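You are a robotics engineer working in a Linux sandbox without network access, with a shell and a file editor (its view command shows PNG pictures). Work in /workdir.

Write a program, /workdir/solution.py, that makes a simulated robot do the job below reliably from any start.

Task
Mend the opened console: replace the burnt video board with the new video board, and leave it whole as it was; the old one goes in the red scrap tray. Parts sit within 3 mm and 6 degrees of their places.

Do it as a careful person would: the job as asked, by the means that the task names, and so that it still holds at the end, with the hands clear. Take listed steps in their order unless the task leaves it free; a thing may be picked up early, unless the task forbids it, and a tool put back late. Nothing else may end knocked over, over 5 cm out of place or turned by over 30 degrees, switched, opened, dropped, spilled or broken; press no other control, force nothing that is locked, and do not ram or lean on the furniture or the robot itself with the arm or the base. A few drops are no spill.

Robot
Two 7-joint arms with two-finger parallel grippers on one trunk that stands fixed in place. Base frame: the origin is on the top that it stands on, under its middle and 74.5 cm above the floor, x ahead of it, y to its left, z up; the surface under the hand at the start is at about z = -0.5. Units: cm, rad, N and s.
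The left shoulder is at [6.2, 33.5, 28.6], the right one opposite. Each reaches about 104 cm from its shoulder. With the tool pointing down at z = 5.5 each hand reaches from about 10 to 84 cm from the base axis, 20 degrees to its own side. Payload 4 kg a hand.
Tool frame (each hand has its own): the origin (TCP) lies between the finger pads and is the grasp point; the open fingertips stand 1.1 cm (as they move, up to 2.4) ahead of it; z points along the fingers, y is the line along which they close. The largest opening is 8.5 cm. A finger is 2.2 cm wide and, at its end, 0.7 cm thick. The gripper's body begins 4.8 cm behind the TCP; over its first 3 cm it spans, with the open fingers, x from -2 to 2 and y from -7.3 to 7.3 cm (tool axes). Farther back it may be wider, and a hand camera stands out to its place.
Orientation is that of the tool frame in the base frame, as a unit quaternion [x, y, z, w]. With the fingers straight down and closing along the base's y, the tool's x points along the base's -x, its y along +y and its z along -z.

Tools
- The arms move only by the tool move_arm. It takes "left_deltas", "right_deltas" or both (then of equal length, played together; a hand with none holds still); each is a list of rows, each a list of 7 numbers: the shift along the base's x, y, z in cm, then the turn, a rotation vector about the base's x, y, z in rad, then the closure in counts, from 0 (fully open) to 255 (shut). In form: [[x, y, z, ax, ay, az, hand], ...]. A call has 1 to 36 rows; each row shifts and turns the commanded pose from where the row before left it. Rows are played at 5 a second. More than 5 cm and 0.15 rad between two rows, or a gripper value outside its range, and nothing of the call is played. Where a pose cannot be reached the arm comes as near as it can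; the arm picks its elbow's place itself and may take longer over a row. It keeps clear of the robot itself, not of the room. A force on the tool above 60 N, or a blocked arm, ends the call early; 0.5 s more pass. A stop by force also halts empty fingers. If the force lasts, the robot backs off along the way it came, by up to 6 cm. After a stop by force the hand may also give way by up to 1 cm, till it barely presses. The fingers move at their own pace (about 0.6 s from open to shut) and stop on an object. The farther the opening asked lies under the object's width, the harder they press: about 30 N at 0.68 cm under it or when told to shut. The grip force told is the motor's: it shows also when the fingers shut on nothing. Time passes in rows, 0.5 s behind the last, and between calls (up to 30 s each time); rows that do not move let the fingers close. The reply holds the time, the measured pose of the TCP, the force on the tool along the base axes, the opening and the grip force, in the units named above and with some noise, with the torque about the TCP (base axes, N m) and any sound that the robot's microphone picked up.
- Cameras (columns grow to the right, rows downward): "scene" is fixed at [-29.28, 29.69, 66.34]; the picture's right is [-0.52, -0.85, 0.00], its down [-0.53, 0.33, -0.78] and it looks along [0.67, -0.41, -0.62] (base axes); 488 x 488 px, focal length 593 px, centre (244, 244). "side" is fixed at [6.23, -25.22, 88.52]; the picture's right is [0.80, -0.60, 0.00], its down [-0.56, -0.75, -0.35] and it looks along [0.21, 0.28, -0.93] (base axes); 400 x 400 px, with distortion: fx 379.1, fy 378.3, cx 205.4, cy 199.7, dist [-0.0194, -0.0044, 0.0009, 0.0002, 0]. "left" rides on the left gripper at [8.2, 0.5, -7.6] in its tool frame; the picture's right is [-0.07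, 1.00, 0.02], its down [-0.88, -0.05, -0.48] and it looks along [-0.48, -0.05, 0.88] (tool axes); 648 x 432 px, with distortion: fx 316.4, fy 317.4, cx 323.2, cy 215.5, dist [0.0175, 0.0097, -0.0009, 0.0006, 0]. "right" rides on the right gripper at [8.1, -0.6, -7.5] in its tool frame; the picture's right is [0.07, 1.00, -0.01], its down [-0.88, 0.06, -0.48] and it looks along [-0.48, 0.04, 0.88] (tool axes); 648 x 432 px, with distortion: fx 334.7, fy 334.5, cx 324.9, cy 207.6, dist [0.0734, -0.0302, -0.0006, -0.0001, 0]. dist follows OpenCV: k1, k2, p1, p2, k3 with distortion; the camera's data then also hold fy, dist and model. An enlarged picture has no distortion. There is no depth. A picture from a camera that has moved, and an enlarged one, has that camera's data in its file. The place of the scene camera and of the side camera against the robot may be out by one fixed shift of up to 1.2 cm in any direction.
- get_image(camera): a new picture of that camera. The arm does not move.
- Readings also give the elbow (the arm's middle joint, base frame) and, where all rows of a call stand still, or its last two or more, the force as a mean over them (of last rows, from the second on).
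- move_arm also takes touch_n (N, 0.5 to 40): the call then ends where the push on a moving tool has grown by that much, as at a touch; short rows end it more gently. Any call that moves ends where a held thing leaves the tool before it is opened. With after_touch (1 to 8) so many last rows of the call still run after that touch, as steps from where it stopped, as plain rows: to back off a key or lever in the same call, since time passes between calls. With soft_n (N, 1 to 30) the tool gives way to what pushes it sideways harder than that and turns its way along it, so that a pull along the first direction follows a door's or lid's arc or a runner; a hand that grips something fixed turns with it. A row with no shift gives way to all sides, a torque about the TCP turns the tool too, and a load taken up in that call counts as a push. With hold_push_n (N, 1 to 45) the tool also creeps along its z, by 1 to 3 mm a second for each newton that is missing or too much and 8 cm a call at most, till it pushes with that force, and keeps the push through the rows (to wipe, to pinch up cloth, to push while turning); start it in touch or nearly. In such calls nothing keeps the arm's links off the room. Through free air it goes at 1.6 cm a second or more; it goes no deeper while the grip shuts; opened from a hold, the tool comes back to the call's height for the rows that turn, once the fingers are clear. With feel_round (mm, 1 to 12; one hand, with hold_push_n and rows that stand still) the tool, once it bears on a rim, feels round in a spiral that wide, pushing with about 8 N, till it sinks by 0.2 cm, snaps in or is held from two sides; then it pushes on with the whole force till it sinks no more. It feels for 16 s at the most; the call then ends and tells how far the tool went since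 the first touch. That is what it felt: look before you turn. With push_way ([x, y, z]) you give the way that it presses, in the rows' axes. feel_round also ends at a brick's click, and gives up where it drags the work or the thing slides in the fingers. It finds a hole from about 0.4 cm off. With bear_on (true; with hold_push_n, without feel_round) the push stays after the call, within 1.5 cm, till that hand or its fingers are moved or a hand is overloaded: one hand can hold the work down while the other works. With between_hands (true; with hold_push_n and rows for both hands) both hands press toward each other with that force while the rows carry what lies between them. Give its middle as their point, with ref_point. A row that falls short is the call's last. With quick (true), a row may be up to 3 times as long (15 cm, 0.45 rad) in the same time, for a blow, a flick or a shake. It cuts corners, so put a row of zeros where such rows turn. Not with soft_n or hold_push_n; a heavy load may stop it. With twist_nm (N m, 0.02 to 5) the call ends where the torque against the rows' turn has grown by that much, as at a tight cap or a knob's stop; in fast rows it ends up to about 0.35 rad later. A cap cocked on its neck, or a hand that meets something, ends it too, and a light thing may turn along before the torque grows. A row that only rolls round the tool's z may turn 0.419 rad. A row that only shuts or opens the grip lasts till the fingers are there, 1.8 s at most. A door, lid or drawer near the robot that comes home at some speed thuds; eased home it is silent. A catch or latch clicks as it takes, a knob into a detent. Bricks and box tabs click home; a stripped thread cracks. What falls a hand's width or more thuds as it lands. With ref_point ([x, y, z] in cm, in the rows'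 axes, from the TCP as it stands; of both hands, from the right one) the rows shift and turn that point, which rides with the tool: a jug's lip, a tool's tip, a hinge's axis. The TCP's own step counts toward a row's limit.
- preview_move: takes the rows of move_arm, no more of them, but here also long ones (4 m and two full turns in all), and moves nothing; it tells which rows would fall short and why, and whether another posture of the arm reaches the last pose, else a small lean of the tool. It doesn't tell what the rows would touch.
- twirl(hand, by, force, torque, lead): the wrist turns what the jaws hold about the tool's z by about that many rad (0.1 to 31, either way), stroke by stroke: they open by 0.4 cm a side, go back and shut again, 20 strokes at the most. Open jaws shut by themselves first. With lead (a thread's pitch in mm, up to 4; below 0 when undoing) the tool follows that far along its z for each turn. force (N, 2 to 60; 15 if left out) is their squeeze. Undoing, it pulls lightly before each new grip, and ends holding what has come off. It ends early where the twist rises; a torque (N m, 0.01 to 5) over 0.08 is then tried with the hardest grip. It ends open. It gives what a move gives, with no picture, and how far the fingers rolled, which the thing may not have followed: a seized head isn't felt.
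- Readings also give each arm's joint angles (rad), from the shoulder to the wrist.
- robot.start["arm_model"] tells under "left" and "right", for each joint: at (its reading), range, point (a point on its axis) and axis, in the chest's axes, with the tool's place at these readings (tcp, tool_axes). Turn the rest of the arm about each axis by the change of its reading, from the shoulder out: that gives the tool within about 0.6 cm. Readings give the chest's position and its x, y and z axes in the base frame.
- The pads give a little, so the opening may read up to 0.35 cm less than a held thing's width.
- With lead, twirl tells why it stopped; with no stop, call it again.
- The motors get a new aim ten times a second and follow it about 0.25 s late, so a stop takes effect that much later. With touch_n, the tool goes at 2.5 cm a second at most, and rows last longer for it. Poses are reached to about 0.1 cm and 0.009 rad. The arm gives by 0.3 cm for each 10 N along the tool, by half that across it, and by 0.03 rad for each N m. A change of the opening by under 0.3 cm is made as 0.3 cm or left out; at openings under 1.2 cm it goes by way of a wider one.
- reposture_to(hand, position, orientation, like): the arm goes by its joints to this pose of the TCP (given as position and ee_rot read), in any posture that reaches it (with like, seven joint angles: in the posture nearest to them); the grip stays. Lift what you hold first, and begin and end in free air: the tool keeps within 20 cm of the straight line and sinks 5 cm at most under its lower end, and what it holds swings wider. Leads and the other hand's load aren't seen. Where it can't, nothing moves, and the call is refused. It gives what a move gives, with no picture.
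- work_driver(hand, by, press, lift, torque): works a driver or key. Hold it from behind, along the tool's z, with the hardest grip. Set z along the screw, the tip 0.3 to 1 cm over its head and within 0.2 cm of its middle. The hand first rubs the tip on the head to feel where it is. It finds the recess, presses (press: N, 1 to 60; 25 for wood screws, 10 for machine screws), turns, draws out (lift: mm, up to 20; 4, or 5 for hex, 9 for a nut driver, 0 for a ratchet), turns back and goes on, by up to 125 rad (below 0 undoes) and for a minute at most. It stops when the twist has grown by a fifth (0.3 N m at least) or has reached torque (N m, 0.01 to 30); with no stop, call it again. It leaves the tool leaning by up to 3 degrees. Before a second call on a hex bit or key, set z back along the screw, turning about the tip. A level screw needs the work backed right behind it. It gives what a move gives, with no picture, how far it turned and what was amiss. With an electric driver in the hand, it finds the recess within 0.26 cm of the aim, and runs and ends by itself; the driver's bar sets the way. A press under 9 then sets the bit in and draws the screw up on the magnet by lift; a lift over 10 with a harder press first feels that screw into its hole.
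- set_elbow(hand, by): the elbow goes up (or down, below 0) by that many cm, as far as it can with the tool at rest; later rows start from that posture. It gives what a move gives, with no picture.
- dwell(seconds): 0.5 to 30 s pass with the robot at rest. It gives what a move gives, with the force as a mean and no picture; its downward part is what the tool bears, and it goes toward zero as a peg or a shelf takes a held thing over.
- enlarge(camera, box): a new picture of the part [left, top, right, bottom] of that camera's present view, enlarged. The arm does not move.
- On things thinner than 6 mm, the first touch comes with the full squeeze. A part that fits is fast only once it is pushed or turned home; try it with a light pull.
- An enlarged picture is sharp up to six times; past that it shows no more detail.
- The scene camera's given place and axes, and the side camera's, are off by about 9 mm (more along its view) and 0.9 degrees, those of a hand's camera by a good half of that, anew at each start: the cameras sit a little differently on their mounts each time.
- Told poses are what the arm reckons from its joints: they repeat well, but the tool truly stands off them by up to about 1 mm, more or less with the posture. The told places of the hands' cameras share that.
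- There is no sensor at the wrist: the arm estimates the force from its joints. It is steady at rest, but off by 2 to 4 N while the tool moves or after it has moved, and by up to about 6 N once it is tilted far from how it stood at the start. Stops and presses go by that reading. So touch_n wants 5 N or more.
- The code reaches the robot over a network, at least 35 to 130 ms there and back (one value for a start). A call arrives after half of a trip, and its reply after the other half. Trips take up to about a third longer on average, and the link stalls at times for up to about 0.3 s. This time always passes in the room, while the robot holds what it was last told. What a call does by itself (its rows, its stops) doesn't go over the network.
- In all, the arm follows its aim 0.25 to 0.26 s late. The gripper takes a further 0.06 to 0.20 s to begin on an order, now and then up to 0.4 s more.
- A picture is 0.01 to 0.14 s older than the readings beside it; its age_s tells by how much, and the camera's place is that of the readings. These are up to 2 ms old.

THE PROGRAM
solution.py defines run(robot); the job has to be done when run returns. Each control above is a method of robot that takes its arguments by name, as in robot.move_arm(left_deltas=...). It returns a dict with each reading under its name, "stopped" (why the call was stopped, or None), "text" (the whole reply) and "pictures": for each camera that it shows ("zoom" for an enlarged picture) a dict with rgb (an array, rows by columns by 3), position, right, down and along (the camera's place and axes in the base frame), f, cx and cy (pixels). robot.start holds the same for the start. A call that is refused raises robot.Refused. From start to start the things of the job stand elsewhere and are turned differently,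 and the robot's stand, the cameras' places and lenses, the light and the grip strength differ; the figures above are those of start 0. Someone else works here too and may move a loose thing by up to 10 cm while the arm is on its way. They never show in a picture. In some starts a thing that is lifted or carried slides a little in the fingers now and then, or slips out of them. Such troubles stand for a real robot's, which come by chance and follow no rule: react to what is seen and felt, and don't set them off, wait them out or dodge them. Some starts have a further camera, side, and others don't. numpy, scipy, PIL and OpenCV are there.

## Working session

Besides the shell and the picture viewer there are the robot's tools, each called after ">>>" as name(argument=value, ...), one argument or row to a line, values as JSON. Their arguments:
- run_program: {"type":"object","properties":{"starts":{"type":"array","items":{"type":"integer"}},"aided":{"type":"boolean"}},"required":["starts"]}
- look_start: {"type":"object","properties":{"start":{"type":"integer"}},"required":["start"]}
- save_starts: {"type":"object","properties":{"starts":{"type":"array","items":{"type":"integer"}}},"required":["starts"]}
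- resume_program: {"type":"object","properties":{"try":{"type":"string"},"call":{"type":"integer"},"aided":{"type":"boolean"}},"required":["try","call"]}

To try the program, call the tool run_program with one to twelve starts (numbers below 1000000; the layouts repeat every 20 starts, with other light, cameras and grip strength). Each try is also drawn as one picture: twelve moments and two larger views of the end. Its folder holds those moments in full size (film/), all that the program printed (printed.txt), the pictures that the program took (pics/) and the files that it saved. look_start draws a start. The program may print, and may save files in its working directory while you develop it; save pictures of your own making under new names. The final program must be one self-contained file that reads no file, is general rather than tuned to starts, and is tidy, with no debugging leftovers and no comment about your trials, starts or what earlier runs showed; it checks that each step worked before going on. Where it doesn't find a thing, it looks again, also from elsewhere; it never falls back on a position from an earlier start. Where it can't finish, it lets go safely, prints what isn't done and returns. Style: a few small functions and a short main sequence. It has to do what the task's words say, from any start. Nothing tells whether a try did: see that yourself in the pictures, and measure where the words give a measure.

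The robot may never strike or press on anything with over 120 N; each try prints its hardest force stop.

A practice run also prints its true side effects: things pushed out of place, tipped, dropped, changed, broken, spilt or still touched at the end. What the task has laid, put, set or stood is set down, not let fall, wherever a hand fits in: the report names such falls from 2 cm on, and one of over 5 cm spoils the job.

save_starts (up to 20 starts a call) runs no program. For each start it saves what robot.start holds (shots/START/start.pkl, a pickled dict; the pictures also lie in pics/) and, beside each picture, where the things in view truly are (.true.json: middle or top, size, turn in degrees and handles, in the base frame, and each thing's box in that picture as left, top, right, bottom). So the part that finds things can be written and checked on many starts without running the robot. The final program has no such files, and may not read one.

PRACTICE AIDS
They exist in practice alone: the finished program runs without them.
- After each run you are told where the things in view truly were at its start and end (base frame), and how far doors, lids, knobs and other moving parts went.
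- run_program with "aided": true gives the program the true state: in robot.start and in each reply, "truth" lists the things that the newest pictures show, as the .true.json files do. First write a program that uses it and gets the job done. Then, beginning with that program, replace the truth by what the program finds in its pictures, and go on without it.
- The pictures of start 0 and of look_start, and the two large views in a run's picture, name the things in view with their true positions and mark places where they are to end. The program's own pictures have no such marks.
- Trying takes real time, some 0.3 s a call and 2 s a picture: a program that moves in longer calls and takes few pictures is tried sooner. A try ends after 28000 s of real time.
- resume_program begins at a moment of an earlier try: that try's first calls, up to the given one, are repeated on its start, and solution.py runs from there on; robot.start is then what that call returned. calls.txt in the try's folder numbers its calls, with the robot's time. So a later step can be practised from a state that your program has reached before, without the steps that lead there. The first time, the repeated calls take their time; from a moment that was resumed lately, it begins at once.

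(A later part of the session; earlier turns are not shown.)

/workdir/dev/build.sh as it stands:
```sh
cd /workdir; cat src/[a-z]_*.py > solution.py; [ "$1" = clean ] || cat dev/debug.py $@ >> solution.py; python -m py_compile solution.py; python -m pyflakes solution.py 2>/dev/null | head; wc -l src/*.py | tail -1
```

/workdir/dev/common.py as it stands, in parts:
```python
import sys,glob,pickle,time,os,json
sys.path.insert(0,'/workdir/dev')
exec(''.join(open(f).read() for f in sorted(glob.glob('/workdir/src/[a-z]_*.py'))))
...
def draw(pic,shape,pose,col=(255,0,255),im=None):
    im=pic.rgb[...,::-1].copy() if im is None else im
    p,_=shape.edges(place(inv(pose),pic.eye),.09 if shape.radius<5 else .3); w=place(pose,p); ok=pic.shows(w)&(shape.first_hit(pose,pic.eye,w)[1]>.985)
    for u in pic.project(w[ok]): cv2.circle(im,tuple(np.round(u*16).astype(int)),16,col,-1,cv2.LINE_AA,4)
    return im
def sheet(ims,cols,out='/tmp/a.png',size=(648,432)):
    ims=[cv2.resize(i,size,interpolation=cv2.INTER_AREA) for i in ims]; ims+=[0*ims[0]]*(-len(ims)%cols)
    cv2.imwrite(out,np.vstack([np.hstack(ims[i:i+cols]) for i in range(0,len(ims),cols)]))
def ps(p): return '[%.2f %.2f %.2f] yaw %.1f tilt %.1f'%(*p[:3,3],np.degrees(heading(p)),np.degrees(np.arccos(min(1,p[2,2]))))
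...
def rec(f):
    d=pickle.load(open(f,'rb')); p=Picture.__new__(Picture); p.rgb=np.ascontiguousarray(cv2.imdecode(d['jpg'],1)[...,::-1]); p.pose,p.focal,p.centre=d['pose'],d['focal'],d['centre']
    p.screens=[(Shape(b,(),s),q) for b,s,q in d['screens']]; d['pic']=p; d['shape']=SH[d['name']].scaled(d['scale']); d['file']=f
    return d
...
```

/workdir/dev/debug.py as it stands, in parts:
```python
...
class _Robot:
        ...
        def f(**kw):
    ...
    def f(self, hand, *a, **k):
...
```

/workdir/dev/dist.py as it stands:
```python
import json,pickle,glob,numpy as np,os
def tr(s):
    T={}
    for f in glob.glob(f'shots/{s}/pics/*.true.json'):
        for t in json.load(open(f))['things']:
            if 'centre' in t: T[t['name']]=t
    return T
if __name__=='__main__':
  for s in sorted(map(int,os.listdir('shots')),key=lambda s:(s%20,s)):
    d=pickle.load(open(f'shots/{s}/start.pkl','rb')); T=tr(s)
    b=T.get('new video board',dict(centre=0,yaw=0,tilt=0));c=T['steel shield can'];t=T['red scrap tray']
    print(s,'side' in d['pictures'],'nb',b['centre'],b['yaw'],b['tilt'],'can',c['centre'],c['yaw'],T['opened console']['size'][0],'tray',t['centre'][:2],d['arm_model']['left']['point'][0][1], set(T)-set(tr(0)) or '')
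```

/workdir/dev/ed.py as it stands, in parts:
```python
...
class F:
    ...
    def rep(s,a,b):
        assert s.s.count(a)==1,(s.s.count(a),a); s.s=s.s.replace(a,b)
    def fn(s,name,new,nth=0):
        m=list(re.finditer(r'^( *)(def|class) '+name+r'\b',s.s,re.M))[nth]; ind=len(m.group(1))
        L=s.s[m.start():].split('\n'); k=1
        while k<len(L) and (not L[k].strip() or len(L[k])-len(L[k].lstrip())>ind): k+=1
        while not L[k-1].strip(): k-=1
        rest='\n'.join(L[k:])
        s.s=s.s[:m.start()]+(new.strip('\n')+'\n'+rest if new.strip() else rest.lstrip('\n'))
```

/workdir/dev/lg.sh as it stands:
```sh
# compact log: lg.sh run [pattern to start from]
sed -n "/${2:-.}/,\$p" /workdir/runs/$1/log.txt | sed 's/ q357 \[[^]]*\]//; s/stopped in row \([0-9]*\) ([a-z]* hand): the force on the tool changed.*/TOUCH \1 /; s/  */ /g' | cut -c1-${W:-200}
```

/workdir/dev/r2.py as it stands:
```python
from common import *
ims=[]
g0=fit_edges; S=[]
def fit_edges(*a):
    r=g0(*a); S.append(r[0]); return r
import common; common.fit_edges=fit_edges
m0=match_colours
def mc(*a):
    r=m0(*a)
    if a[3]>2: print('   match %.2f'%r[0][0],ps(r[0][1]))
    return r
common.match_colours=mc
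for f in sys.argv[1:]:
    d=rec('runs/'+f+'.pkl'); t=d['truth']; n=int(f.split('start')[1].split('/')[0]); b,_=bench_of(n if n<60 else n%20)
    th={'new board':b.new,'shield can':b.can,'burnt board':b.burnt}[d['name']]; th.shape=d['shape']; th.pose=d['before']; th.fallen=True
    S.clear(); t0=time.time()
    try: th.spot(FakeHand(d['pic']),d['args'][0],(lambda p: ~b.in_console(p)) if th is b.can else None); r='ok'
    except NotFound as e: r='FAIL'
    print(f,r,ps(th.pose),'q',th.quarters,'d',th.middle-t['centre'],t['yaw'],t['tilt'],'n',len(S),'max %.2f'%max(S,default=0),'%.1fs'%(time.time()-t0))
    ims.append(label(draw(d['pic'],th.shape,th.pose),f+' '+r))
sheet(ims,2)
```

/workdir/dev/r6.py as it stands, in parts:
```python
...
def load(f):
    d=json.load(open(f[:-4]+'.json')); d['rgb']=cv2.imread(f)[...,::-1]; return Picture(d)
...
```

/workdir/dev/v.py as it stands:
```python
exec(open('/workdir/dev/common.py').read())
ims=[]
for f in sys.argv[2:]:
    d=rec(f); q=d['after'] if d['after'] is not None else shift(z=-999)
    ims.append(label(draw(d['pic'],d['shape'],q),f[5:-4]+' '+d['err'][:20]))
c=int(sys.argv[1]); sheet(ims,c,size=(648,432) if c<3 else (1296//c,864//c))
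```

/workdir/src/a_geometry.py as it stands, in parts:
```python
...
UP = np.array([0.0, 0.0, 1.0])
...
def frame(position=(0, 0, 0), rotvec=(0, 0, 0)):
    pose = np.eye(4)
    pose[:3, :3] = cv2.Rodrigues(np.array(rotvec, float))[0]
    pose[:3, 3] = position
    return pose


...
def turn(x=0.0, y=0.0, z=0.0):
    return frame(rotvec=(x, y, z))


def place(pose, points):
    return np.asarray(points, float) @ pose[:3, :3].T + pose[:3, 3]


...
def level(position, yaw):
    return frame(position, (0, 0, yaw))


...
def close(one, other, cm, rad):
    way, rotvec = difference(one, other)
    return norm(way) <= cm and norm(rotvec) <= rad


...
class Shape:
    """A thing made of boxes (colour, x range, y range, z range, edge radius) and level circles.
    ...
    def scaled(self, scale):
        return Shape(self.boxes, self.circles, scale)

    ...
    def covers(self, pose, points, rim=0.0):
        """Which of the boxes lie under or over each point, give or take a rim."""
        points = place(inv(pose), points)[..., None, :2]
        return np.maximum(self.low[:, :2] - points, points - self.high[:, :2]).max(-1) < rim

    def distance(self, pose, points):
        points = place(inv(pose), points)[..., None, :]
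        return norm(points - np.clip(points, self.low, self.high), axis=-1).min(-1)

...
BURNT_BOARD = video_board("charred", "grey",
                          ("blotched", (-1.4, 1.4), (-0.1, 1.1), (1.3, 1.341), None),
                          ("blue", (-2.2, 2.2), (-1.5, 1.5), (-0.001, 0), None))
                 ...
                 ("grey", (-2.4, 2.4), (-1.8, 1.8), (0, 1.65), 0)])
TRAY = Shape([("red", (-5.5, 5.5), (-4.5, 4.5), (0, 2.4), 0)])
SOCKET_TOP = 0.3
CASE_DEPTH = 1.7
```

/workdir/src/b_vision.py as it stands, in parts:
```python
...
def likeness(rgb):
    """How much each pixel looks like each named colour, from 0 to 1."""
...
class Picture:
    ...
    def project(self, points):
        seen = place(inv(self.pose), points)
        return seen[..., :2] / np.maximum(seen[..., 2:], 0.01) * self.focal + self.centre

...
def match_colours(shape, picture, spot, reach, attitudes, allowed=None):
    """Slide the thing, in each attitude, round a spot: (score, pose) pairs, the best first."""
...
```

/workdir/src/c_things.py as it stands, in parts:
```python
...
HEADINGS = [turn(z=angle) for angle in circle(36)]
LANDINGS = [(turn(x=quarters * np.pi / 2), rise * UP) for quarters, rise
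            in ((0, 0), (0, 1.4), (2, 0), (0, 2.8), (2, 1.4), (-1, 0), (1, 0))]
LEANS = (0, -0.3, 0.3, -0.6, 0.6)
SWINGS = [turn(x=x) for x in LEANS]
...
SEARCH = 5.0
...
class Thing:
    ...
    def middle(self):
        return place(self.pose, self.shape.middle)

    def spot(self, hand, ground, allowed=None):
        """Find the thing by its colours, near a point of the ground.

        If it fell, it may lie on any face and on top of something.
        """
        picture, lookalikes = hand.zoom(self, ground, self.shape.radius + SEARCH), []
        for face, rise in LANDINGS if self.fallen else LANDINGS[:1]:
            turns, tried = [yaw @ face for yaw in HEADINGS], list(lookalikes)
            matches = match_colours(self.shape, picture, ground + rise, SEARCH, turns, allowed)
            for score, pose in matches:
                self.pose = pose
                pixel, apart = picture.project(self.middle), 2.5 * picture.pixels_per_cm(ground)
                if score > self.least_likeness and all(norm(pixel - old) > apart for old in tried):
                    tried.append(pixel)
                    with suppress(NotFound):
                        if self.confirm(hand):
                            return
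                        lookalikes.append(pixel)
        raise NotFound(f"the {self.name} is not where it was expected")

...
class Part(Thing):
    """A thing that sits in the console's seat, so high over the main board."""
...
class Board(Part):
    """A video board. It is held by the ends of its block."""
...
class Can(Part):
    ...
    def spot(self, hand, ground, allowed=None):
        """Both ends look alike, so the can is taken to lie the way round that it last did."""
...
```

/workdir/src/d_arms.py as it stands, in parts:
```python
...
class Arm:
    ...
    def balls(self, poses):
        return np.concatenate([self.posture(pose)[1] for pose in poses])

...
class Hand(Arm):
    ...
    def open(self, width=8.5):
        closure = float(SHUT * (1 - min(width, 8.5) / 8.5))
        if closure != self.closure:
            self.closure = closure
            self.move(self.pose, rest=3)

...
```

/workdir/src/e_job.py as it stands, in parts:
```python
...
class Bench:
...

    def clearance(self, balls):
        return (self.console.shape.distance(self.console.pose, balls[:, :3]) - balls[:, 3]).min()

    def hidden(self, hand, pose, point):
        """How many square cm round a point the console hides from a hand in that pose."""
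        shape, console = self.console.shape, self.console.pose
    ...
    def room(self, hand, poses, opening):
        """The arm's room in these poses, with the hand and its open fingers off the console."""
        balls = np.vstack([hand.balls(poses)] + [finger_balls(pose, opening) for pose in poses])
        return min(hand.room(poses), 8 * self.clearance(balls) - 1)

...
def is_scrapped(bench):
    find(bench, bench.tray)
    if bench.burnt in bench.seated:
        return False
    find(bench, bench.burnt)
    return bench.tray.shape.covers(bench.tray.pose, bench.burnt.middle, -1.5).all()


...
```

>>> run_program(
  starts=[85,86,88,89,91,92,93,134],
  aided=true,
)

```text
start 85: the program ran to its end; ended at 448 s after 340 calls; force stops 0; side effects: none; picture: runs/033_start85/film.png
truly, at the start (base frame, cm): new video board middle [38.2, -23.8, 2.1], turned -11.0 degrees; steel shield can middle [34.6, -8.5, 3.5], turned -81.0 degrees; red scrap tray top [40.7, 21.0, 1.0], turned -107.0 degrees; red scrap tray middle [40.7, 21.0, 1.7], turned 73.0 degrees; opened console middle [39.8, -2.4, 3.1], turned -81.0 degrees; video board leaflet middle [64.3, -6.1, 13.1], turned -92.0 degrees; teal job board middle [37.0, -5.3, 0.6], turned -92.0 degrees
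truly, at the end (base frame, cm): new video board middle [34.7, -8.5, 3.4], turned -81.0 degrees; steel shield can middle [34.7, -8.5, 3.5], turned -81.0 degrees; burnt video board middle [40.4, 21.4, 1.7], turned -124.0 degrees; red scrap tray top [40.7, 21.1, 0.9], turned -107.0 degrees; teal job board middle [37.0, -5.3, 0.6], turned -92.0 degrees; opened console middle [39.8, -2.4, 3.1], turned -81.0 degrees; video board leaflet middle [64.3, -6.1, 13.1], turned -92.0 degrees; red scrap tray middle [40.7, 21.1, 1.7], turned 73.0 degrees
Trouble: the burnt board has slipped.
The console is mended.
calls 340 real 475 s cpu 28

start 86: the program ran to its end; ended at 560 s after 424 calls; force stops 0; side effects: none; picture: runs/033_start86/film.png
truly, at the start (base frame, cm): new video board middle [42.0, -20.0, 1.1], turned 146.0 degrees; steel shield can middle [30.4, -4.0, 3.3], turned -104.0 degrees; red scrap tray top [41.3, 20.9, 0.8], turned -9.0 degrees; video board leaflet middle [63.5, -8.8, 12.9], turned -104.0 degrees; red scrap tray middle [41.3, 20.9, 1.5], turned 171.0 degrees; opened console middle [37.6, -0.3, 3.0], turned -104.0 degrees; teal job board middle [36.4, -2.8, 0.4], turned -103.0 degrees
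truly, at the end (base frame, cm): new video board middle [30.4, -3.9, 3.2], turned -104.0 degrees; steel shield can middle [30.4, -3.9, 3.3], turned -104.0 degrees; burnt video board middle [41.7, 21.7, 1.5], turned 132.0 degrees; red scrap tray top [41.4, 21.3, 0.8], turned -11.0 degrees; opened console middle [37.7, -0.2, 3.0], turned -104.0 degrees; teal job board middle [36.5, -2.8, 0.4], turned -103.0 degrees; red scrap tray middle [41.4, 21.3, 1.5], turned 169.0 degrees; video board leaflet middle [63.5, -8.8, 12.9], turned -104.0 degrees
Trouble: the burnt board has slipped.
Trouble: the burnt board is not where it was expected.
The console is mended.
calls 424 real 542 s cpu 20

start 88: the program ran to its end; ended at 422 s after 338 calls; force stops 0; side effects: none; picture: runs/033_start88/film.png
truly, at the start (base frame, cm): new video board middle [44.0, -24.7, 1.2], turned -39.0 degrees; steel shield can middle [32.4, -9.2, 3.1], turned -101.0 degrees; red scrap tray top [37.8, 17.0, 0.9], turned 73.0 degrees; red scrap tray middle [37.8, 17.0, 1.7], turned -107.0 degrees; video board leaflet middle [64.6, -5.4, 13.0], turned -87.0 degrees; opened console middle [38.6, -5.6, 2.8], turned -101.0 degrees; teal job board middle [37.4, -7.0, 0.5], turned -87.0 degrees
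truly, at the end (base frame, cm): steel shield can middle [32.4, -9.1, 3.1], turned -101.0 degrees; burnt video board middle [37.1, 16.9, 1.6], turned -72.0 degrees; red scrap tray top [37.8, 17.1, 0.9], turned 73.0 degrees; opened console middle [38.7, -5.6, 2.8], turned -101.0 degrees; teal job board middle [37.5, -7.0, 0.5], turned -87.0 degrees; red scrap tray middle [37.8, 17.1, 1.7], turned -107.0 degrees; video board leaflet middle [64.6, -5.4, 13.0], turned -87.0 degrees
Trouble: the burnt board has slipped.
The console is mended.
calls 338 real 450 s cpu 21

start 89: the program ran to its end; ended at 362 s after 285 calls; force stops 0; side effects: none; picture: runs/033_start89/film.png
truly, at the start (base frame, cm): new video board middle [41.1, -23.7, 0.9], turned 121.0 degrees; steel shield can middle [25.9, -9.1, 3.0], turned -74.0 degrees; red scrap tray top [25.5, 19.8, 0.5], turned 39.0 degrees; opened console middle [30.2, -2.5, 2.7], turned -74.0 degrees; video board leaflet middle [57.3, -0.2, 12.6], turned -80.0 degrees; red scrap tray middle [25.5, 19.8, 1.4], turned -141.0 degrees; teal job board middle [30.5, -5.0, 0.1], turned -80.0 degrees
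truly, at the end (base frame, cm): new video board middle [41.1, -23.7, 0.9], turned 121.0 degrees; steel shield can middle [21.0, -15.5, 1.2], turned -74.0 degrees; burnt video board middle [25.1, 10.5, 2.4], turned -74.0 degrees; red scrap tray top [25.5, 19.8, 0.5], turned 39.0 degrees; red scrap tray middle [25.5, 19.8, 1.4], turned -141.0 degrees; opened console middle [30.2, -2.5, 2.7], turned -74.0 degrees; teal job board middle [30.5, -5.0, 0.1], turned -80.0 degrees; video board leaflet middle [57.3, -0.2, 12.6], turned -80.0 degrees
Trouble: the burnt board has slipped.
lost burnt board

start 91: the program ran to its end; ended at 432 s after 301 calls; force stops 0; side effects: none; picture: runs/033_start91/film.png
truly, at the start (base frame, cm): new video board middle [35.3, 1.8, 2.2], turned -54.0 degrees; steel shield can middle [47.5, 8.3, 3.5], turned -164.0 degrees; red scrap tray top [73.6, 10.2, 1.1], turned -165.0 degrees; video board leaflet middle [57.2, -20.3, 13.1], turned -165.0 degrees; teal job board middle [50.3, 6.1, 0.6], turned -165.0 degrees; opened console middle [54.3, 4.0, 3.2], turned -164.0 degrees; red scrap tray middle [73.6, 10.2, 1.9], turned 15.0 degrees
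truly, at the end (base frame, cm): new video board middle [47.6, 8.4, 3.5], turned -164.0 degrees; steel shield can middle [47.6, 8.4, 3.5], turned -164.0 degrees; burnt video board middle [74.8, 9.5, 1.8], turned -73.0 degrees; red scrap tray top [73.6, 10.2, 1.1], turned -165.0 degrees; teal job board middle [50.4, 6.1, 0.6], turned -165.0 degrees; opened console middle [54.4, 4.0, 3.2], turned -164.0 degrees; red scrap tray middle [73.6, 10.2, 1.9], turned 15.0 degrees; video board leaflet middle [57.2, -20.3, 13.1], turned -165.0 degrees
Trouble: the burnt board has slipped.
The console is mended.
calls 301 real 480 s cpu 17

start 92: the program ran to its end; ended at 367 s after 294 calls; force stops 0; side effects: none; picture: runs/033_start92/film.png
truly, at the start (base frame, cm): new video board middle [40.4, -25.2, 1.3], turned -83.0 degrees; steel shield can middle [28.6, -8.2, 3.5], turned -79.0 degrees; red scrap tray top [30.6, 19.3, 1.0], turned -68.0 degrees; video board leaflet middle [59.2, 0.0, 13.0], turned -79.0 degrees; opened console middle [33.7, -1.8, 3.2], turned -79.0 degrees; red scrap tray middle [30.6, 19.3, 1.8], turned 112.0 degrees; teal job board middle [32.4, -5.0, 0.5], turned -79.0 degrees
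truly, at the end (base frame, cm): new video board middle [28.6, -8.2, 3.4], turned -79.0 degrees; steel shield can middle [28.6, -8.2, 3.5], turned -79.0 degrees; burnt video board middle [30.3, 16.6, 2.7], turned -91.0 degrees; red scrap tray top [30.6, 19.3, 1.0], turned -68.0 degrees; teal job board middle [32.4, -5.0, 0.5], turned -79.0 degrees; opened console middle [33.8, -1.8, 3.2], turned -79.0 degrees; red scrap tray middle [30.6, 19.3, 1.8], turned 112.0 degrees; video board leaflet middle [59.2, 0.0, 13.0], turned -79.0 degrees
Trouble: the burnt board has slipped.
The console is mended.
calls 294 real 394 s cpu 15

start 93: the program ran to its end; ended at 413 s after 299 calls; force stops 0; side effects: none; picture: runs/033_start93/film.png
truly, at the start (base frame, cm): new video board middle [37.8, -21.4, 0.8], turned 124.0 degrees; steel shield can middle [29.1, -9.0, 2.9], turned -88.0 degrees; red scrap tray top [32.3, 17.1, 0.5], turned -163.0 degrees; video board leaflet middle [58.9, -7.3, 12.6], turned -89.0 degrees; opened console middle [34.8, -3.8, 2.6], turned -88.0 degrees; red scrap tray middle [32.3, 17.1, 1.3], turned 17.0 degrees; teal job board middle [31.6, -8.0, 0.1], turned -89.0 degrees
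truly, at the end (base frame, cm): new video board middle [29.1, -8.9, 2.9], turned -89.0 degrees; steel shield can middle [29.1, -8.9, 2.9], turned -89.0 degrees; burnt video board middle [31.7, 14.9, 1.2], turned -87.0 degrees; red scrap tray top [32.3, 17.1, 0.5], turned -163.0 degrees; teal job board middle [31.7, -8.0, 0.1], turned -89.0 degrees; opened console middle [34.9, -3.7, 2.6], turned -89.0 degrees; video board leaflet middle [58.9, -7.3, 12.6], turned -89.0 degrees; red scrap tray middle [32.3, 17.1, 1.3], turned 17.0 degrees
Trouble: the burnt board has slipped.
The console is mended.
calls 299 real 436 s cpu 18

start 134: the program ran to its end; ended at 462 s after 355 calls; force stops 0; side effects: none; picture: runs/033_start134/film.png
truly, at the start (base frame, cm): new video board middle [48.2, -22.5, 1.4], turned -65.0 degrees; steel shield can middle [36.7, -10.2, 3.5], turned -60.0 degrees; red scrap tray top [35.3, 18.9, 1.0], turned -137.0 degrees; video board leaflet middle [63.6, 2.0, 13.2], turned -76.0 degrees; red scrap tray middle [35.3, 18.9, 1.8], turned 43.0 degrees; opened console middle [39.3, -2.7, 3.2], turned -60.0 degrees; teal job board middle [37.2, -4.4, 0.7], turned -76.0 degrees
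truly, at the end (base frame, cm): new video board middle [36.4, -10.1, 3.5], turned -61.0 degrees; steel shield can middle [36.4, -10.1, 3.5], turned -61.0 degrees; burnt video board middle [34.2, 18.4, 1.8], turned -57.0 degrees; red scrap tray top [35.3, 18.9, 1.1], turned -137.0 degrees; opened console middle [39.1, -2.6, 3.2], turned -61.0 degrees; teal job board middle [37.2, -4.4, 0.7], turned -76.0 degrees; video board leaflet middle [63.6, 2.0, 13.2], turned -76.0 degrees; red scrap tray middle [35.3, 18.9, 1.8], turned 43.0 degrees
Trouble: the burnt board has slipped.
The console is mended.
calls 355 real 484 s cpu 24
```

```bash
cd /workdir && for s in 85 86 88 89 91 92 93 134; do echo == $s; grep -E "DROP|TROUBLE in (take_hold|put_right|roll_on|set_down)|> put_right|FAILED|SPOT (burnt)" runs/033_start$s/log.txt | sed 's/  */ /g; s/\[[0-9. ]*\] TRUE/ TRUE/; s/SPOT burnt board .*=>/SPOT/' | cut -c1-150; done; python dev/v.py 2 $(ls runs/033_start89/*spot_burnt*.pkl | head -2) $(ls runs/033_start92/*spot_burnt*.pkl | tail -1) $(ls runs/033_start86/*spot_burnt*.pkl | head -1)
```

```text
== 85
149 202.6 DROP burnt board after 16.2 console xyz [-15.15 5.59 2.54] landed [-16.1 5.56 1.3 ] tilt 21
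177 235.6 SPOT [37.65 8.05 3.26] y-81.1 t21.1  TRUE d [-0.01 0. 0.11] y -81.0 t 21
182 239.5 SPOT [37.61 8.08 3.31] y-80.5 t20.3  TRUE d [-0.02 0.02 0.17] y -81.0 t 21
214 289.2 SPOT [40.41 21.46 1.06] y-123.8 t0.0  TRUE d [0.01 0.06 0.06] y -124.0 t 0
== 86
151 200.7 DROP burnt board after 19.3 console xyz [-18.94 2.89 2.48] landed [-20.2 2.23 -0.13] tilt 39
177 237.0 SPOT [37.29 14.75 2.21] y-103.8 t38.7  TRUE d [0.1 0.08 0.37] y -104.0 t 39
184 241.1 SPOT [37.27 14.74 2.21] y-103.9 t38.7  TRUE d [0.08 0.07 0.37] y -104.0 t 39
184 241.1 > put_right burnt board
234 316.3 SPOT [25.53 -17.71 0.45] y75.7 t0.0  TRUE d [-0.07 -0.01 0.06] y 76.0 t 0
248 339.2 TROUBLE in take_hold the burnt board is not where it was expected
283 379.9 SPOT [27.46 -23.36 0.47] y79.4 t0.5  TRUE d [-0.04 -0.05 0.08] y 80.0 t 0
290 386.4 SPOT [27.47 -23.34 0.45] y79.3 t0.0  TRUE d [-0.03 -0.04 0.06] y 80.0 t 0
332 439.7 SPOT [41.72 21.79 1.13] y-48.0 t0.0  TRUE d [0.02 0.09 0.34] y 132.0 t 0
== 88
151 196.9 DROP burnt board after 16.0 console xyz [-15.92 -0.28 2.49] landed [-15.36 -0.25 0.91] tilt 4
186 237.8 SPOT [35.02 6.05 2.67] y-97.5 t3.8  TRUE d [0.02 0.01 0.09] y -98.0 t 4
191 240.4 SPOT [35.00 6.08 2.69] y-97.5 t3.8  TRUE d [0. 0.04 0.12] y -98.0 t 4
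220 273.9 SPOT [37.06 16.91 1.06] y-71.5 t0.0  TRUE d [-0.04 0.01 0.09] y -72.0 t 0
== 89
154 199.2 DROP burnt board after 19.0 console xyz [-18.17 4.76 2.43] landed [-19.04 4.81 0.37] tilt 52
189 229.8 SPOT the burnt board is not where it was expected  TRUE d [-2.4 -5.91 -0.68] y -74.0 t 52
210 253.7 SPOT the burnt board is not where it was expected  TRUE d [-2.74 -5.63 -0.68] y -74.0 t 52
231 278.9 SPOT the burnt board is not where it was expected  TRUE d [ 1.22 -4.05 -0.68] y -74.0 t 52
253 309.3 SPOT the burnt board is not where it was expected  TRUE d [-0.79 -5.42 1. ] y -74.0 t 52
267 330.0 SPOT the burnt board is not where it was expected  TRUE d [ 1.22 -2.56 1. ] y -74.0 t 52
276 348.8 SPOT the burnt board is not where it was expected  TRUE d [ 4.28 3.43 -0.68] y -74.0 t 52
285 361.5 SPOT the burnt board is not where it was expected  TRUE d [-7.23 13.44 -0.68] y -74.0 t 52
== 91
164 242.2 DROP burnt board after 21.4 console xyz [-21.19 4. 2.53] landed [-26.51 6.47 -0.7 ] tilt 180
192 282.4 SPOT [74.82 9.32 2.57] y-73.2 t179.2  TRUE d [ 0.02 -0.19 0.06] y -73.0 t 180
== 92
154 198.4 DROP burnt board after 23.5 console xyz [-22.57 5.75 2.48] landed [-23.96 6.51 0.26] tilt 28
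186 233.2 SPOT [30.10 16.35 2.24] y-90.4 t28.3  TRUE d [-0.19 0.09 0.17] y -91.0 t 28
== 93
155 211.9 DROP burnt board after 24.2 console xyz [-23.8 3.23 2.48] landed [-23.79 3.36 -0.76] tilt 0
182 248.0 SPOT [31.66 14.92 0.62] y-86.7 t0.0  TRUE d [-0.04 0.02 0.1 ] y -87.0 t 0
== 134
154 204.0 DROP burnt board after 22.4 console xyz [-20.11 9.96 2.51] landed [-19.94 10.01 1.18] tilt 1
180 232.4 SPOT [35.16 12.15 3.05] y-59.1 t1.5  TRUE d [-0.03 0.07 0.05] y -59.0 t 1
186 237.4 SPOT [35.11 12.07 3.15] y-59.6 t3.8  TRUE d [-0.07 0.01 0.14] y -59.0 t 1
215 276.0 SPOT [34.23 18.39 1.08] y-56.5 t0.0  TRUE d [ 0.03 -0.01 -0.02] y -57.0 t 0
```

View /tmp/a.png

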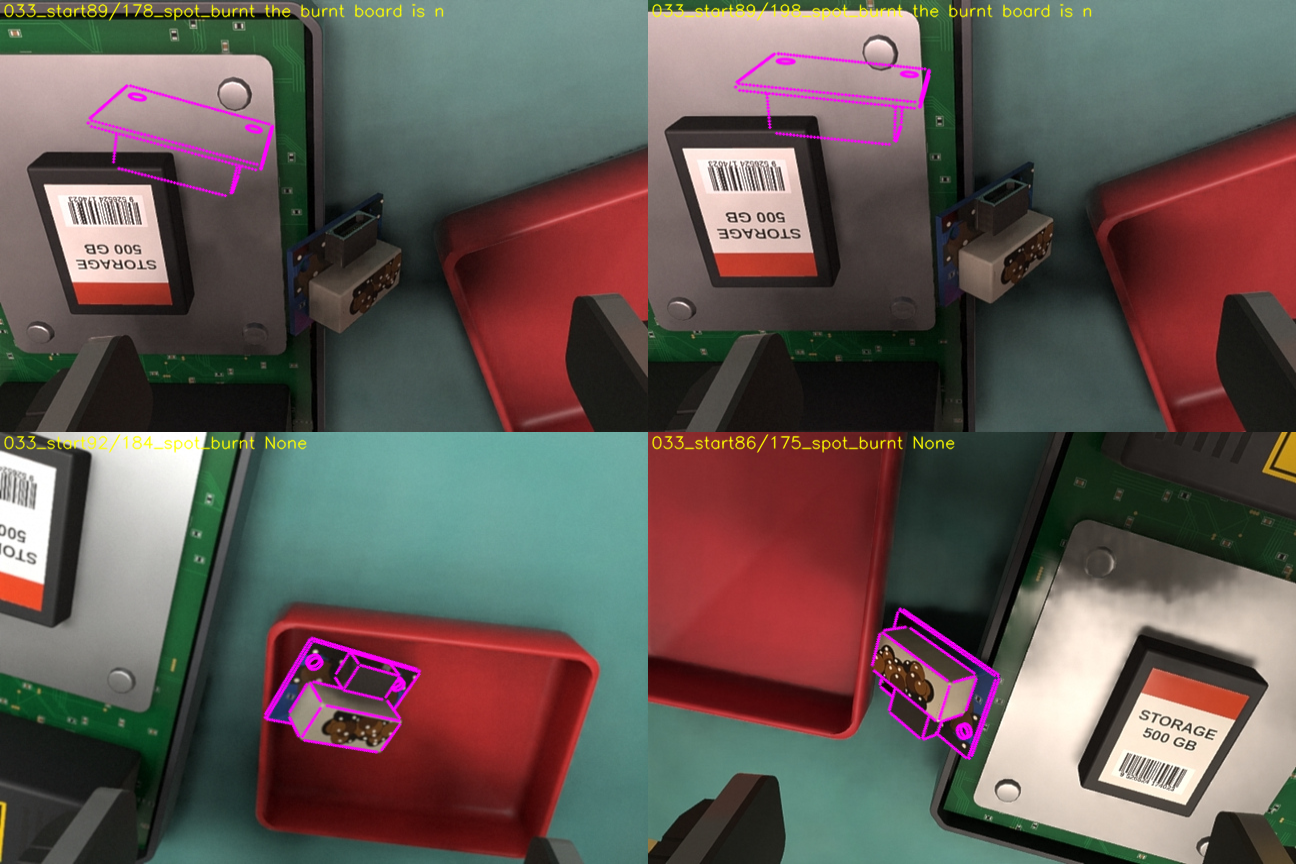

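```bash
cd /workdir && grep -n "LANDINGS =" -A2 src/c_things.py; cat > /tmp/e.py <<'E'
import sys; sys.path.insert(0,'/workdir/dev')
from ed import F
with F('a') as f:
    f.rep('''TRAY = Shape([("red", (-5.5, 5.5), (-4.5, 4.5), (0, 2.4), 0)])
''','''TRAY = Shape([("red", (-5.5, 5.5), (-4.5, 4.5), (0, 0.5), 0),
              *[("red", (x, x + 0.4), (-4.5, 4.5), (0, 2.4), 0) for x in (-5.5, 5.1)],
              *[("red", (-5.5, 5.5), (y, y + 0.4), (0, 2.4), 0) for y in (-4.5, 4.1)]])
''')
with F('c') as f:
    f.rep('''LANDINGS = [(turn(x=quarters * np.pi / 2), rise * UP) for quarters, rise
            in ((0, 0), (0, 1.4), (2, 0), (0, 2.8), (2, 1.4), (-1, 0), (1, 0))]
''','''LANDINGS = [(turn(), 0), (turn(), 1.4), (turn(x=np.pi), 0), (turn(y=0.8), 0), (turn(y=-0.8), 0),
            (turn(), 2.8), (turn(x=np.pi), 1.4), (turn(x=-np.pi / 2), 0), (turn(x=np.pi / 2), 0)]
''')
    f.rep('''        If it fell, it may lie on any face and on top of something.
''','''        If it fell, it may lie on any face, propped up or on top of something.
''')
    f.rep('''            matches = match_colours(self.shape, picture, ground + rise, SEARCH, turns, allowed)
''','''            matches = match_colours(self.shape, picture, ground + rise * UP, SEARCH, turns, allowed)
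''')
with F('e') as f:
    f.fn('clearance','''
    def clearance(self, balls):
        return min((thing.shape.distance(thing.pose, balls[:, :3]) - balls[:, 3]).min()
                   for thing in (self.console, self.tray) if thing.pose is not None)
''')
    f.rep('''with the hand and its open fingers off the console."""''','''with its open fingers off the console and the tray."""''')
    f.rep('''    return bench.tray.shape.covers(bench.tray.pose, bench.burnt.middle, -1.5).all()
''','''    tray, middle = bench.tray, bench.burnt.middle
    return tray.shape.covers(tray.pose, middle, -1.0).any() and middle[2] < bench.mat.height + 1.85
''')
E
python /tmp/e.py; python dev/r2.py 033_start89/178_spot_burnt 033_start89/198_spot_burnt 032_start85/182_spot_burnt 030_start74/775_spot_burnt 030_start74/1003_spot_burnt $(cat /tmp/boards /tmp/cans) 2>&1 | grep -v match | cut -c1-170; cat dev/bench_spot.py; cat > /tmp/t.py <<'E'
import sys; sys.path.insert(0,'/workdir/dev')
from common import *
out=[]
for R in sorted(glob.glob('runs/0[23]*_start*')):
    fs=sorted(glob.glob(R+'/*_measure_shield.pkl'),key=lambda f:int(os.path.basename(f).split('_')[0]))
    bs=sorted(glob.glob(R+'/*_spot_burnt.pkl'),key=lambda f:int(os.path.basename(f).split('_')[0]))
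    if not fs or not bs: continue
    c=pickle.load(open(fs[0],'rb')); d=pickle.load(open(bs[-1],'rb'))
    if d['err']!='None': continue
    P=Part('b',BURNT_BOARD.scaled(d['scale']),0); P.pose=d['after']
    out.append(round(P.middle[2]-d['args'][0][2],2))
print(np.sort(out))
E
python /tmp/t.py
```

```text
4:LANDINGS = [(turn(x=quarters * np.pi / 2), rise * UP) for quarters, rise
5-            in ((0, 0), (0, 1.4), (2, 0), (0, 2.8), (2, 1.4), (-1, 0), (1, 0))]
6-LEANS = (0, -0.3, 0.3, -0.6, 0.6)
033_start89/178_spot_burnt FAIL [22.01 4.59 1.72] yaw 90.0 tilt 90.0 q 1 d [-2.396 -5.91  -0.684] -74.0 52 n 486 max 0.50 31.1s
033_start89/198_spot_burnt FAIL [21.68 4.75 1.72] yaw 100.0 tilt 90.0 q 1 d [-2.735 -5.627 -0.684] -74.0 52 n 540 max 0.54 34.3s
032_start85/182_spot_burnt ok [37.24 5.28 3.88] yaw -80.1 tilt 0.0 q 0 d [0.04  0.082 0.083] -80.0 0 n 81 max 0.64 5.1s
030_start74/775_spot_burnt FAIL [48.28 -22.84 2.22] yaw -160.0 tilt 90.0 q 1 d [ 10.542 -27.784  -1.279] -54.0 11 n 27 max 0.71 2.0s
030_start74/1003_spot_burnt FAIL [56.43 -12.51 2.22] yaw 70.0 tilt 90.0 q 1 d [ 19.584 -18.35   -1.279] -54.0 11 n 405 max 0.43 25.9s
022_start33/361_spot_new ok [36.84 -16.86 2.21] yaw 136.5 tilt 41.0 q 0 d [-0.038 -0.009  0.326] 137.0 42 n 27 max 0.76 1.7s
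022_start33/371_spot_new ok [36.83 -16.89 2.19] yaw 136.5 tilt 41.2 q 0 d [-0.049 -0.033  0.305] 137.0 42 n 27 max 0.77 1.7s
022_start35/348_spot_new ok [38.46 -12.42 2.11] yaw 4.0 tilt 180.0 q -2 d [-0.035 -0.117  0.304] 4.0 180 n 1 max 0.93 0.1s
022_start35/376_spot_new ok [38.43 -12.34 2.06] yaw -176.0 tilt 180.0 q -2 d [-0.072 -0.036  0.253] 4.0 180 n 1 max 0.78 0.1s
022_start36/306_spot_new ok [38.62 -15.03 2.64] yaw 26.7 tilt 42.8 q 0 d [ 0.019 -0.052  0.11 ] 27.0 43 n 8 max 0.86 0.5s
022_start36/326_spot_new ok [38.61 -15.03 2.62] yaw 26.7 tilt 42.7 q 0 d [ 0.018 -0.054  0.085] 27.0 43 n 8 max 0.89 0.5s
021_start26/455_spot_shield ok [19.29 -1.45 1.87] yaw -115.8 tilt 170.2 q -2 d [ 0.081 -0.055 -0.528] -116.0 168 n 3 max 0.94 0.2s
021_start26/1234_spot_shield ok [19.29 -1.42 1.94] yaw -115.0 tilt 165.0 q -2 d [ 0.168  0.038 -0.433] -116.0 168 n 16 max 0.93 0.6s
021_start26/994_spot_shield ok [19.29 -1.34 2.15] yaw -115.8 tilt 170.4 q -2 d [ 0.073  0.042 -0.25 ] -116.0 168 n 27 max 0.84 1.0s
022_start32/600_spot_shield ok [18.75 -9.46 2.58] yaw -84.8 tilt 180.0 q -2 d [-0.047  0.041 -0.245] -85.0 180 n 27 max 0.75 1.3s
022_start34/592_spot_shield ok [28.49 -16.85 2.50] yaw -59.2 tilt 180.0 q -2 d [ 0.086 -0.052 -0.39 ] -59.0 180 n 2 max 0.91 0.2s
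022_start36/452_spot_shield ok [21.07 -2.57 2.56] yaw -109.5 tilt 180.0 q -2 d [ 0.07   0.033 -0.237] -109.0 180 n 6 max 0.87 0.4s
exec(open('/workdir/dev/common.py').read())
B={}
for k in sys.argv[1:]:
  good,bad=[],[]
  for f in sorted(glob.glob(f'runs/0[123]*_start*/*spot_{k}.pkl')):
    d=rec(f); t=d['truth']; g=d['args'][0]
    n=int(f.split('start')[1].split('/')[0]); B.setdefault(n,None); B[n]=B[n] or bench_of(n)[0]
    s,pose=match_colours(d['shape'],d['pic'],g,SEARCH,HEADINGS,B[n].mat.holds)[0]
    there=t is not None and abs((g-t['centre'])[:2]).max()<SEARCH-.3
    if there:
        e=norm((place(pose,d['shape'].middle)-t['centre'])[:2]); a=(np.degrees(heading(pose))-t['yaw']+90)%180-90
        good.append((round(float(s),2),round(float(e),1),round(a),f[5:-4]))
    elif t is None or norm((place(pose,d['shape'].middle)-t['centre'])[:2])>4: bad.append((round(float(s),2),f[5:-4]))
  print(k,len(good),'lowest',sorted(good)[:5],'\n worst',sorted(good,key=lambda x:-x[1]-abs(x[2])/20)[:4],'\n false',len(bad),sorted(bad)[::-1][:6],flush=True)
[1.   1.01 1.01 1.01 1.02 1.02 1.06 1.06 1.07 1.07 1.07 1.07 1.08 1.09 1.09 1.09 1.09 1.1  1.1  1.11 1.11 1.12 1.12 1.12 1.13 1.13 1.13 1.13 1.13 1.14 1.14 1.14 1.14
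 1.14 1.14 1.15 1.15 1.15 1.15 1.15 1.15 1.16 1.16 1.16 1.17 1.17 1.17 1.17 1.19 1.19 1.2  1.2  1.2  1.21 1.22 1.23 1.24 1.24 1.26 1.28 1.31 1.34 2.34]
```

```bash
cd /workdir && cat > /tmp/t.py <<'E'
import sys; sys.path.insert(0,'/workdir/dev')
from common import *
ims=[]
for f in sorted(glob.glob('runs/033_start89/*spot_burnt.pkl'))[:5]:
    d=rec(f); t=d['truth']; sh=d['shape']; pic=d['pic']; g=d['args'][0]
    R=level((0,0,0),np.radians(t['yaw']))@turn(y=-np.radians(t['tilt'])); T=frame(np.array(t['centre'])-place(R,sh.middle))@R
    try: s,T=fit_edges(sh,pic,T,.25,'xyz')
    except NotFound: continue
    print(f,'ground',g,'share at truth %.2f'%s,ps(T),'colour at truth %.2f'%match_colours(sh,pic,np.r_[t['centre'][:2],place(T,sh.corners)[:,2].min()],.5,[T])[0][0])
    for face,rise in LANDINGS[:5]:
        m=match_colours(sh,pic,g+rise*UP,SEARCH,[y@face for y in HEADINGS])
        near=[(round(float(s),2),ps(p)) for s,p in m if norm((place(p,sh.middle)-t['centre'])[:2])<2]
        print('   best %.2f'%m[0][0],near[:2])
    c=likeness(pic.rgb)
    if len(ims)<2: ims+=[draw(pic,sh,T),np.uint8(255*np.dstack([c['grey'],c['charred'],c['blotched']]))]
sheet(ims,2)
E
python /tmp/t.py
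```

```text
runs/033_start89/178_spot_burnt.pkl ground [25.302  9.656  0.167] share at truth 0.62 [25.11 9.92 2.15] yaw -74.3 tilt 52.0 colour at truth 0.80
   best 0.61 [(0.58, '[26.08 11.09 0.17] yaw -30.0 tilt 0.0'), (0.55, '[26.21 10.96 0.17] yaw -40.0 tilt 0.0')]
   best 0.63 [(0.54, '[25.17 10.57 1.57] yaw -30.0 tilt 0.0'), (0.53, '[25.30 10.57 1.57] yaw -40.0 tilt 0.0')]
   best 0.04 []
   best 0.67 [(0.67, '[26.38 10.62 1.80] yaw 110.0 tilt 45.8'), (0.65, '[26.46 10.66 1.80] yaw 120.0 tilt 45.8')]
   best 0.85 [(0.85, '[25.55 10.14 1.80] yaw -60.0 tilt 45.8'), (0.82, '[25.34 10.23 1.80] yaw -70.0 tilt 45.8')]
runs/033_start89/198_spot_burnt.pkl ground [26.392  9.939  0.167] share at truth 0.57 [25.13 9.92 2.12] yaw -74.7 tilt 52.2 colour at truth 0.73
   best 0.58 [(0.53, '[26.00 10.98 0.17] yaw -30.0 tilt 0.0'), (0.51, '[26.39 10.85 0.17] yaw -40.0 tilt 0.0')]
   best 0.62 [(0.49, '[25.48 10.59 1.57] yaw -30.0 tilt 0.0')]
   best 0.03 []
   best 0.68 [(0.68, '[26.17 10.51 1.80] yaw 110.0 tilt 45.8'), (0.67, '[26.25 10.68 1.80] yaw 120.0 tilt 45.8')]
   best 0.77 [(0.77, '[25.34 10.16 1.80] yaw -60.0 tilt 45.8'), (0.76, '[25.26 10.12 1.80] yaw -70.0 tilt 45.8')]
runs/033_start89/219_spot_burnt.pkl ground [21.25  11.     0.167] share at truth 0.59 [25.11 9.92 2.13] yaw -74.4 tilt 52.3 colour at truth 0.75
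   best 0.50 [(0.5, '[26.32 11.00 0.17] yaw -20.0 tilt 0.0'), (0.5, '[26.32 11.00 0.17] yaw -30.0 tilt 0.0')]
   best 0.57 [(0.57, '[25.41 10.48 1.57] yaw -30.0 tilt 0.0'), (0.54, '[25.54 10.48 1.57] yaw -20.0 tilt 0.0')]
   best 0.02 []
   best 0.62 [(0.61, '[26.49 10.40 1.80] yaw 110.0 tilt 45.8'), (0.61, '[26.56 10.57 1.80] yaw 120.0 tilt 45.8')]
   best 0.81 [(0.81, '[26.04 9.92 1.80] yaw -60.0 tilt 45.8'), (0.78, '[26.12 10.10 1.80] yaw -50.0 tilt 45.8')]
runs/033_start89/244_spot_burnt.pkl ground [29.25  3.    1.85] share at truth 0.55 [25.11 9.78 2.20] yaw -75.3 tilt 51.8 colour at truth 0.59
   best 0.78 []
   best 0.76 []
   best 0.08 []
   best 0.86 []
   best 0.85 []
runs/033_start89/260_spot_burnt.pkl ground [21.25  3.    1.85] share at truth 0.62 [25.06 9.96 2.11] yaw -74.8 tilt 52.3 colour at truth 0.85
   best 0.72 []
   best 0.71 []
   best -0.03 []
   best 0.79 []
   best 0.83 []
```

View /tmp/a.png

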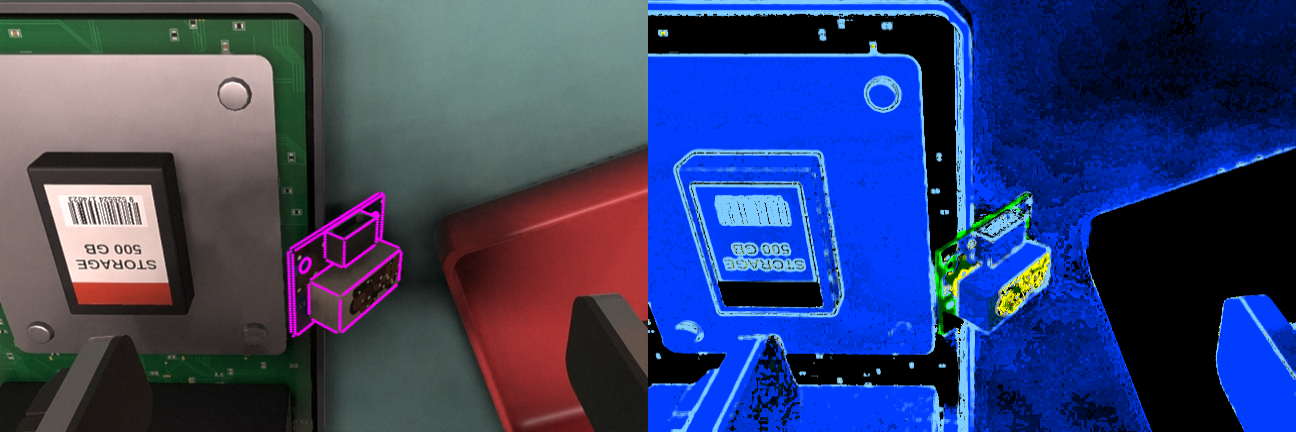

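```bash
cd /workdir && cat > dev/r3.py <<'E'
from common import *
import common
g0=fit_edges; S=[]
def fe(*a):
    r=g0(*a); S.append(r[0]); return r
common.fit_edges=fe
class H2:
    load=None
    def __init__(s,wide,close): s.wide,s.close=wide,close
    def zoom(s,subject,point,radius):
        if radius>5: return s.wide
        c=[(norm(p.project(point)-(324,216)),i) for i,p in enumerate(s.close)]
        return s.close[min(c)[1]] if c and min(c)[0]<90 else s.wide
for f in sys.argv[1:]:
    d=rec('runs/'+f+'.pkl'); t=d['truth']; R,name=f.split('/'); k=int(name.split('_')[0])
    close_=[rec(g)['pic'] for j in range(k,k+25) for g in glob.glob(f'runs/{R}/{j:03d}_measure*')]
    close_=[p for p in close_ if norm(p.eye-d['pic'].eye)<.3]
    th=Board(d['name'],d['shape'],0); th.pose=d['before']; th.fallen=True
    S.clear(); t0=time.time()
    try: th.spot(H2(d['pic'],close_),d['args'][0]); r='ok'
    except NotFound as e: r='FAIL'
    print(f,r,ps(th.pose),'q',th.quarters,'d',th.middle-t['centre'],t['yaw'],t['tilt'],'n',len(S),'max %.2f'%max(S,default=0),'%.1fs'%(time.time()-t0))
E
python dev/r3.py 033_start89/178_spot_burnt 033_start89/198_spot_burnt 033_start89/219_spot_burnt
```

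```text
033_start89/178_spot_burnt ok [24.89 9.76 2.57] yaw -71.3 tilt 50.8 q 0 d [-0.344 -0.217  0.605] -74.0 52 n 243 max 0.64 16.8s
033_start89/198_spot_burnt ok [25.17 9.91 2.07] yaw -74.1 tilt 52.0 q 0 d [-0.085 -0.068  0.099] -74.0 52 n 270 max 0.65 14.5s
033_start89/219_spot_burnt FAIL [25.64 6.33 1.72] yaw 100.0 tilt 90.0 q 1 d [ 1.216 -4.047 -0.684] -74.0 52 n 432 max 0.54 22.7s
```

```bash
cd /workdir && sed -i 's/B\[n\] or bench_of(n)\[0\]/B[n] or bench_of(n if n<60 else n%20)[0]/' dev/bench_spot.py && python dev/bench_spot.py scrap; awk 'length>100' src/*.py; sh dev/build.sh dev/drop2.py
```

```text
scrap 307 lowest [(0.6, 0.5, 2, '014_start4/148_spot_scrap'), (0.6, 0.6, 7, '025_start34/236_spot_scrap'), (0.61, 0.4, -3, '032_start74/250_spot_scrap'), (0.62, 0.4, -3, '022_start34/236_spot_scrap'), (0.63, 0.5, -2, '018_start7/189_spot_scrap')] 
 worst [(0.63, 0.8, -3, '033_start134/201_spot_scrap'), (0.6, 0.6, 7, '025_start34/236_spot_scrap'), (1.1, 0.7, -3, '030_start74/221_spot_scrap'), (1.08, 0.7, -3, '032_start74/215_spot_scrap')] 
 false 24 [(-0.53, '020_start25/129_spot_scrap'), (-0.53, '018_start19/118_spot_scrap'), (-0.66, '018_start12/112_spot_scrap'), (-0.72, '022_start33/117_spot_scrap'), (-0.72, '020_start25/114_spot_scrap'), (-0.73, '029_start67/141_spot_scrap')]
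 1473 total
```

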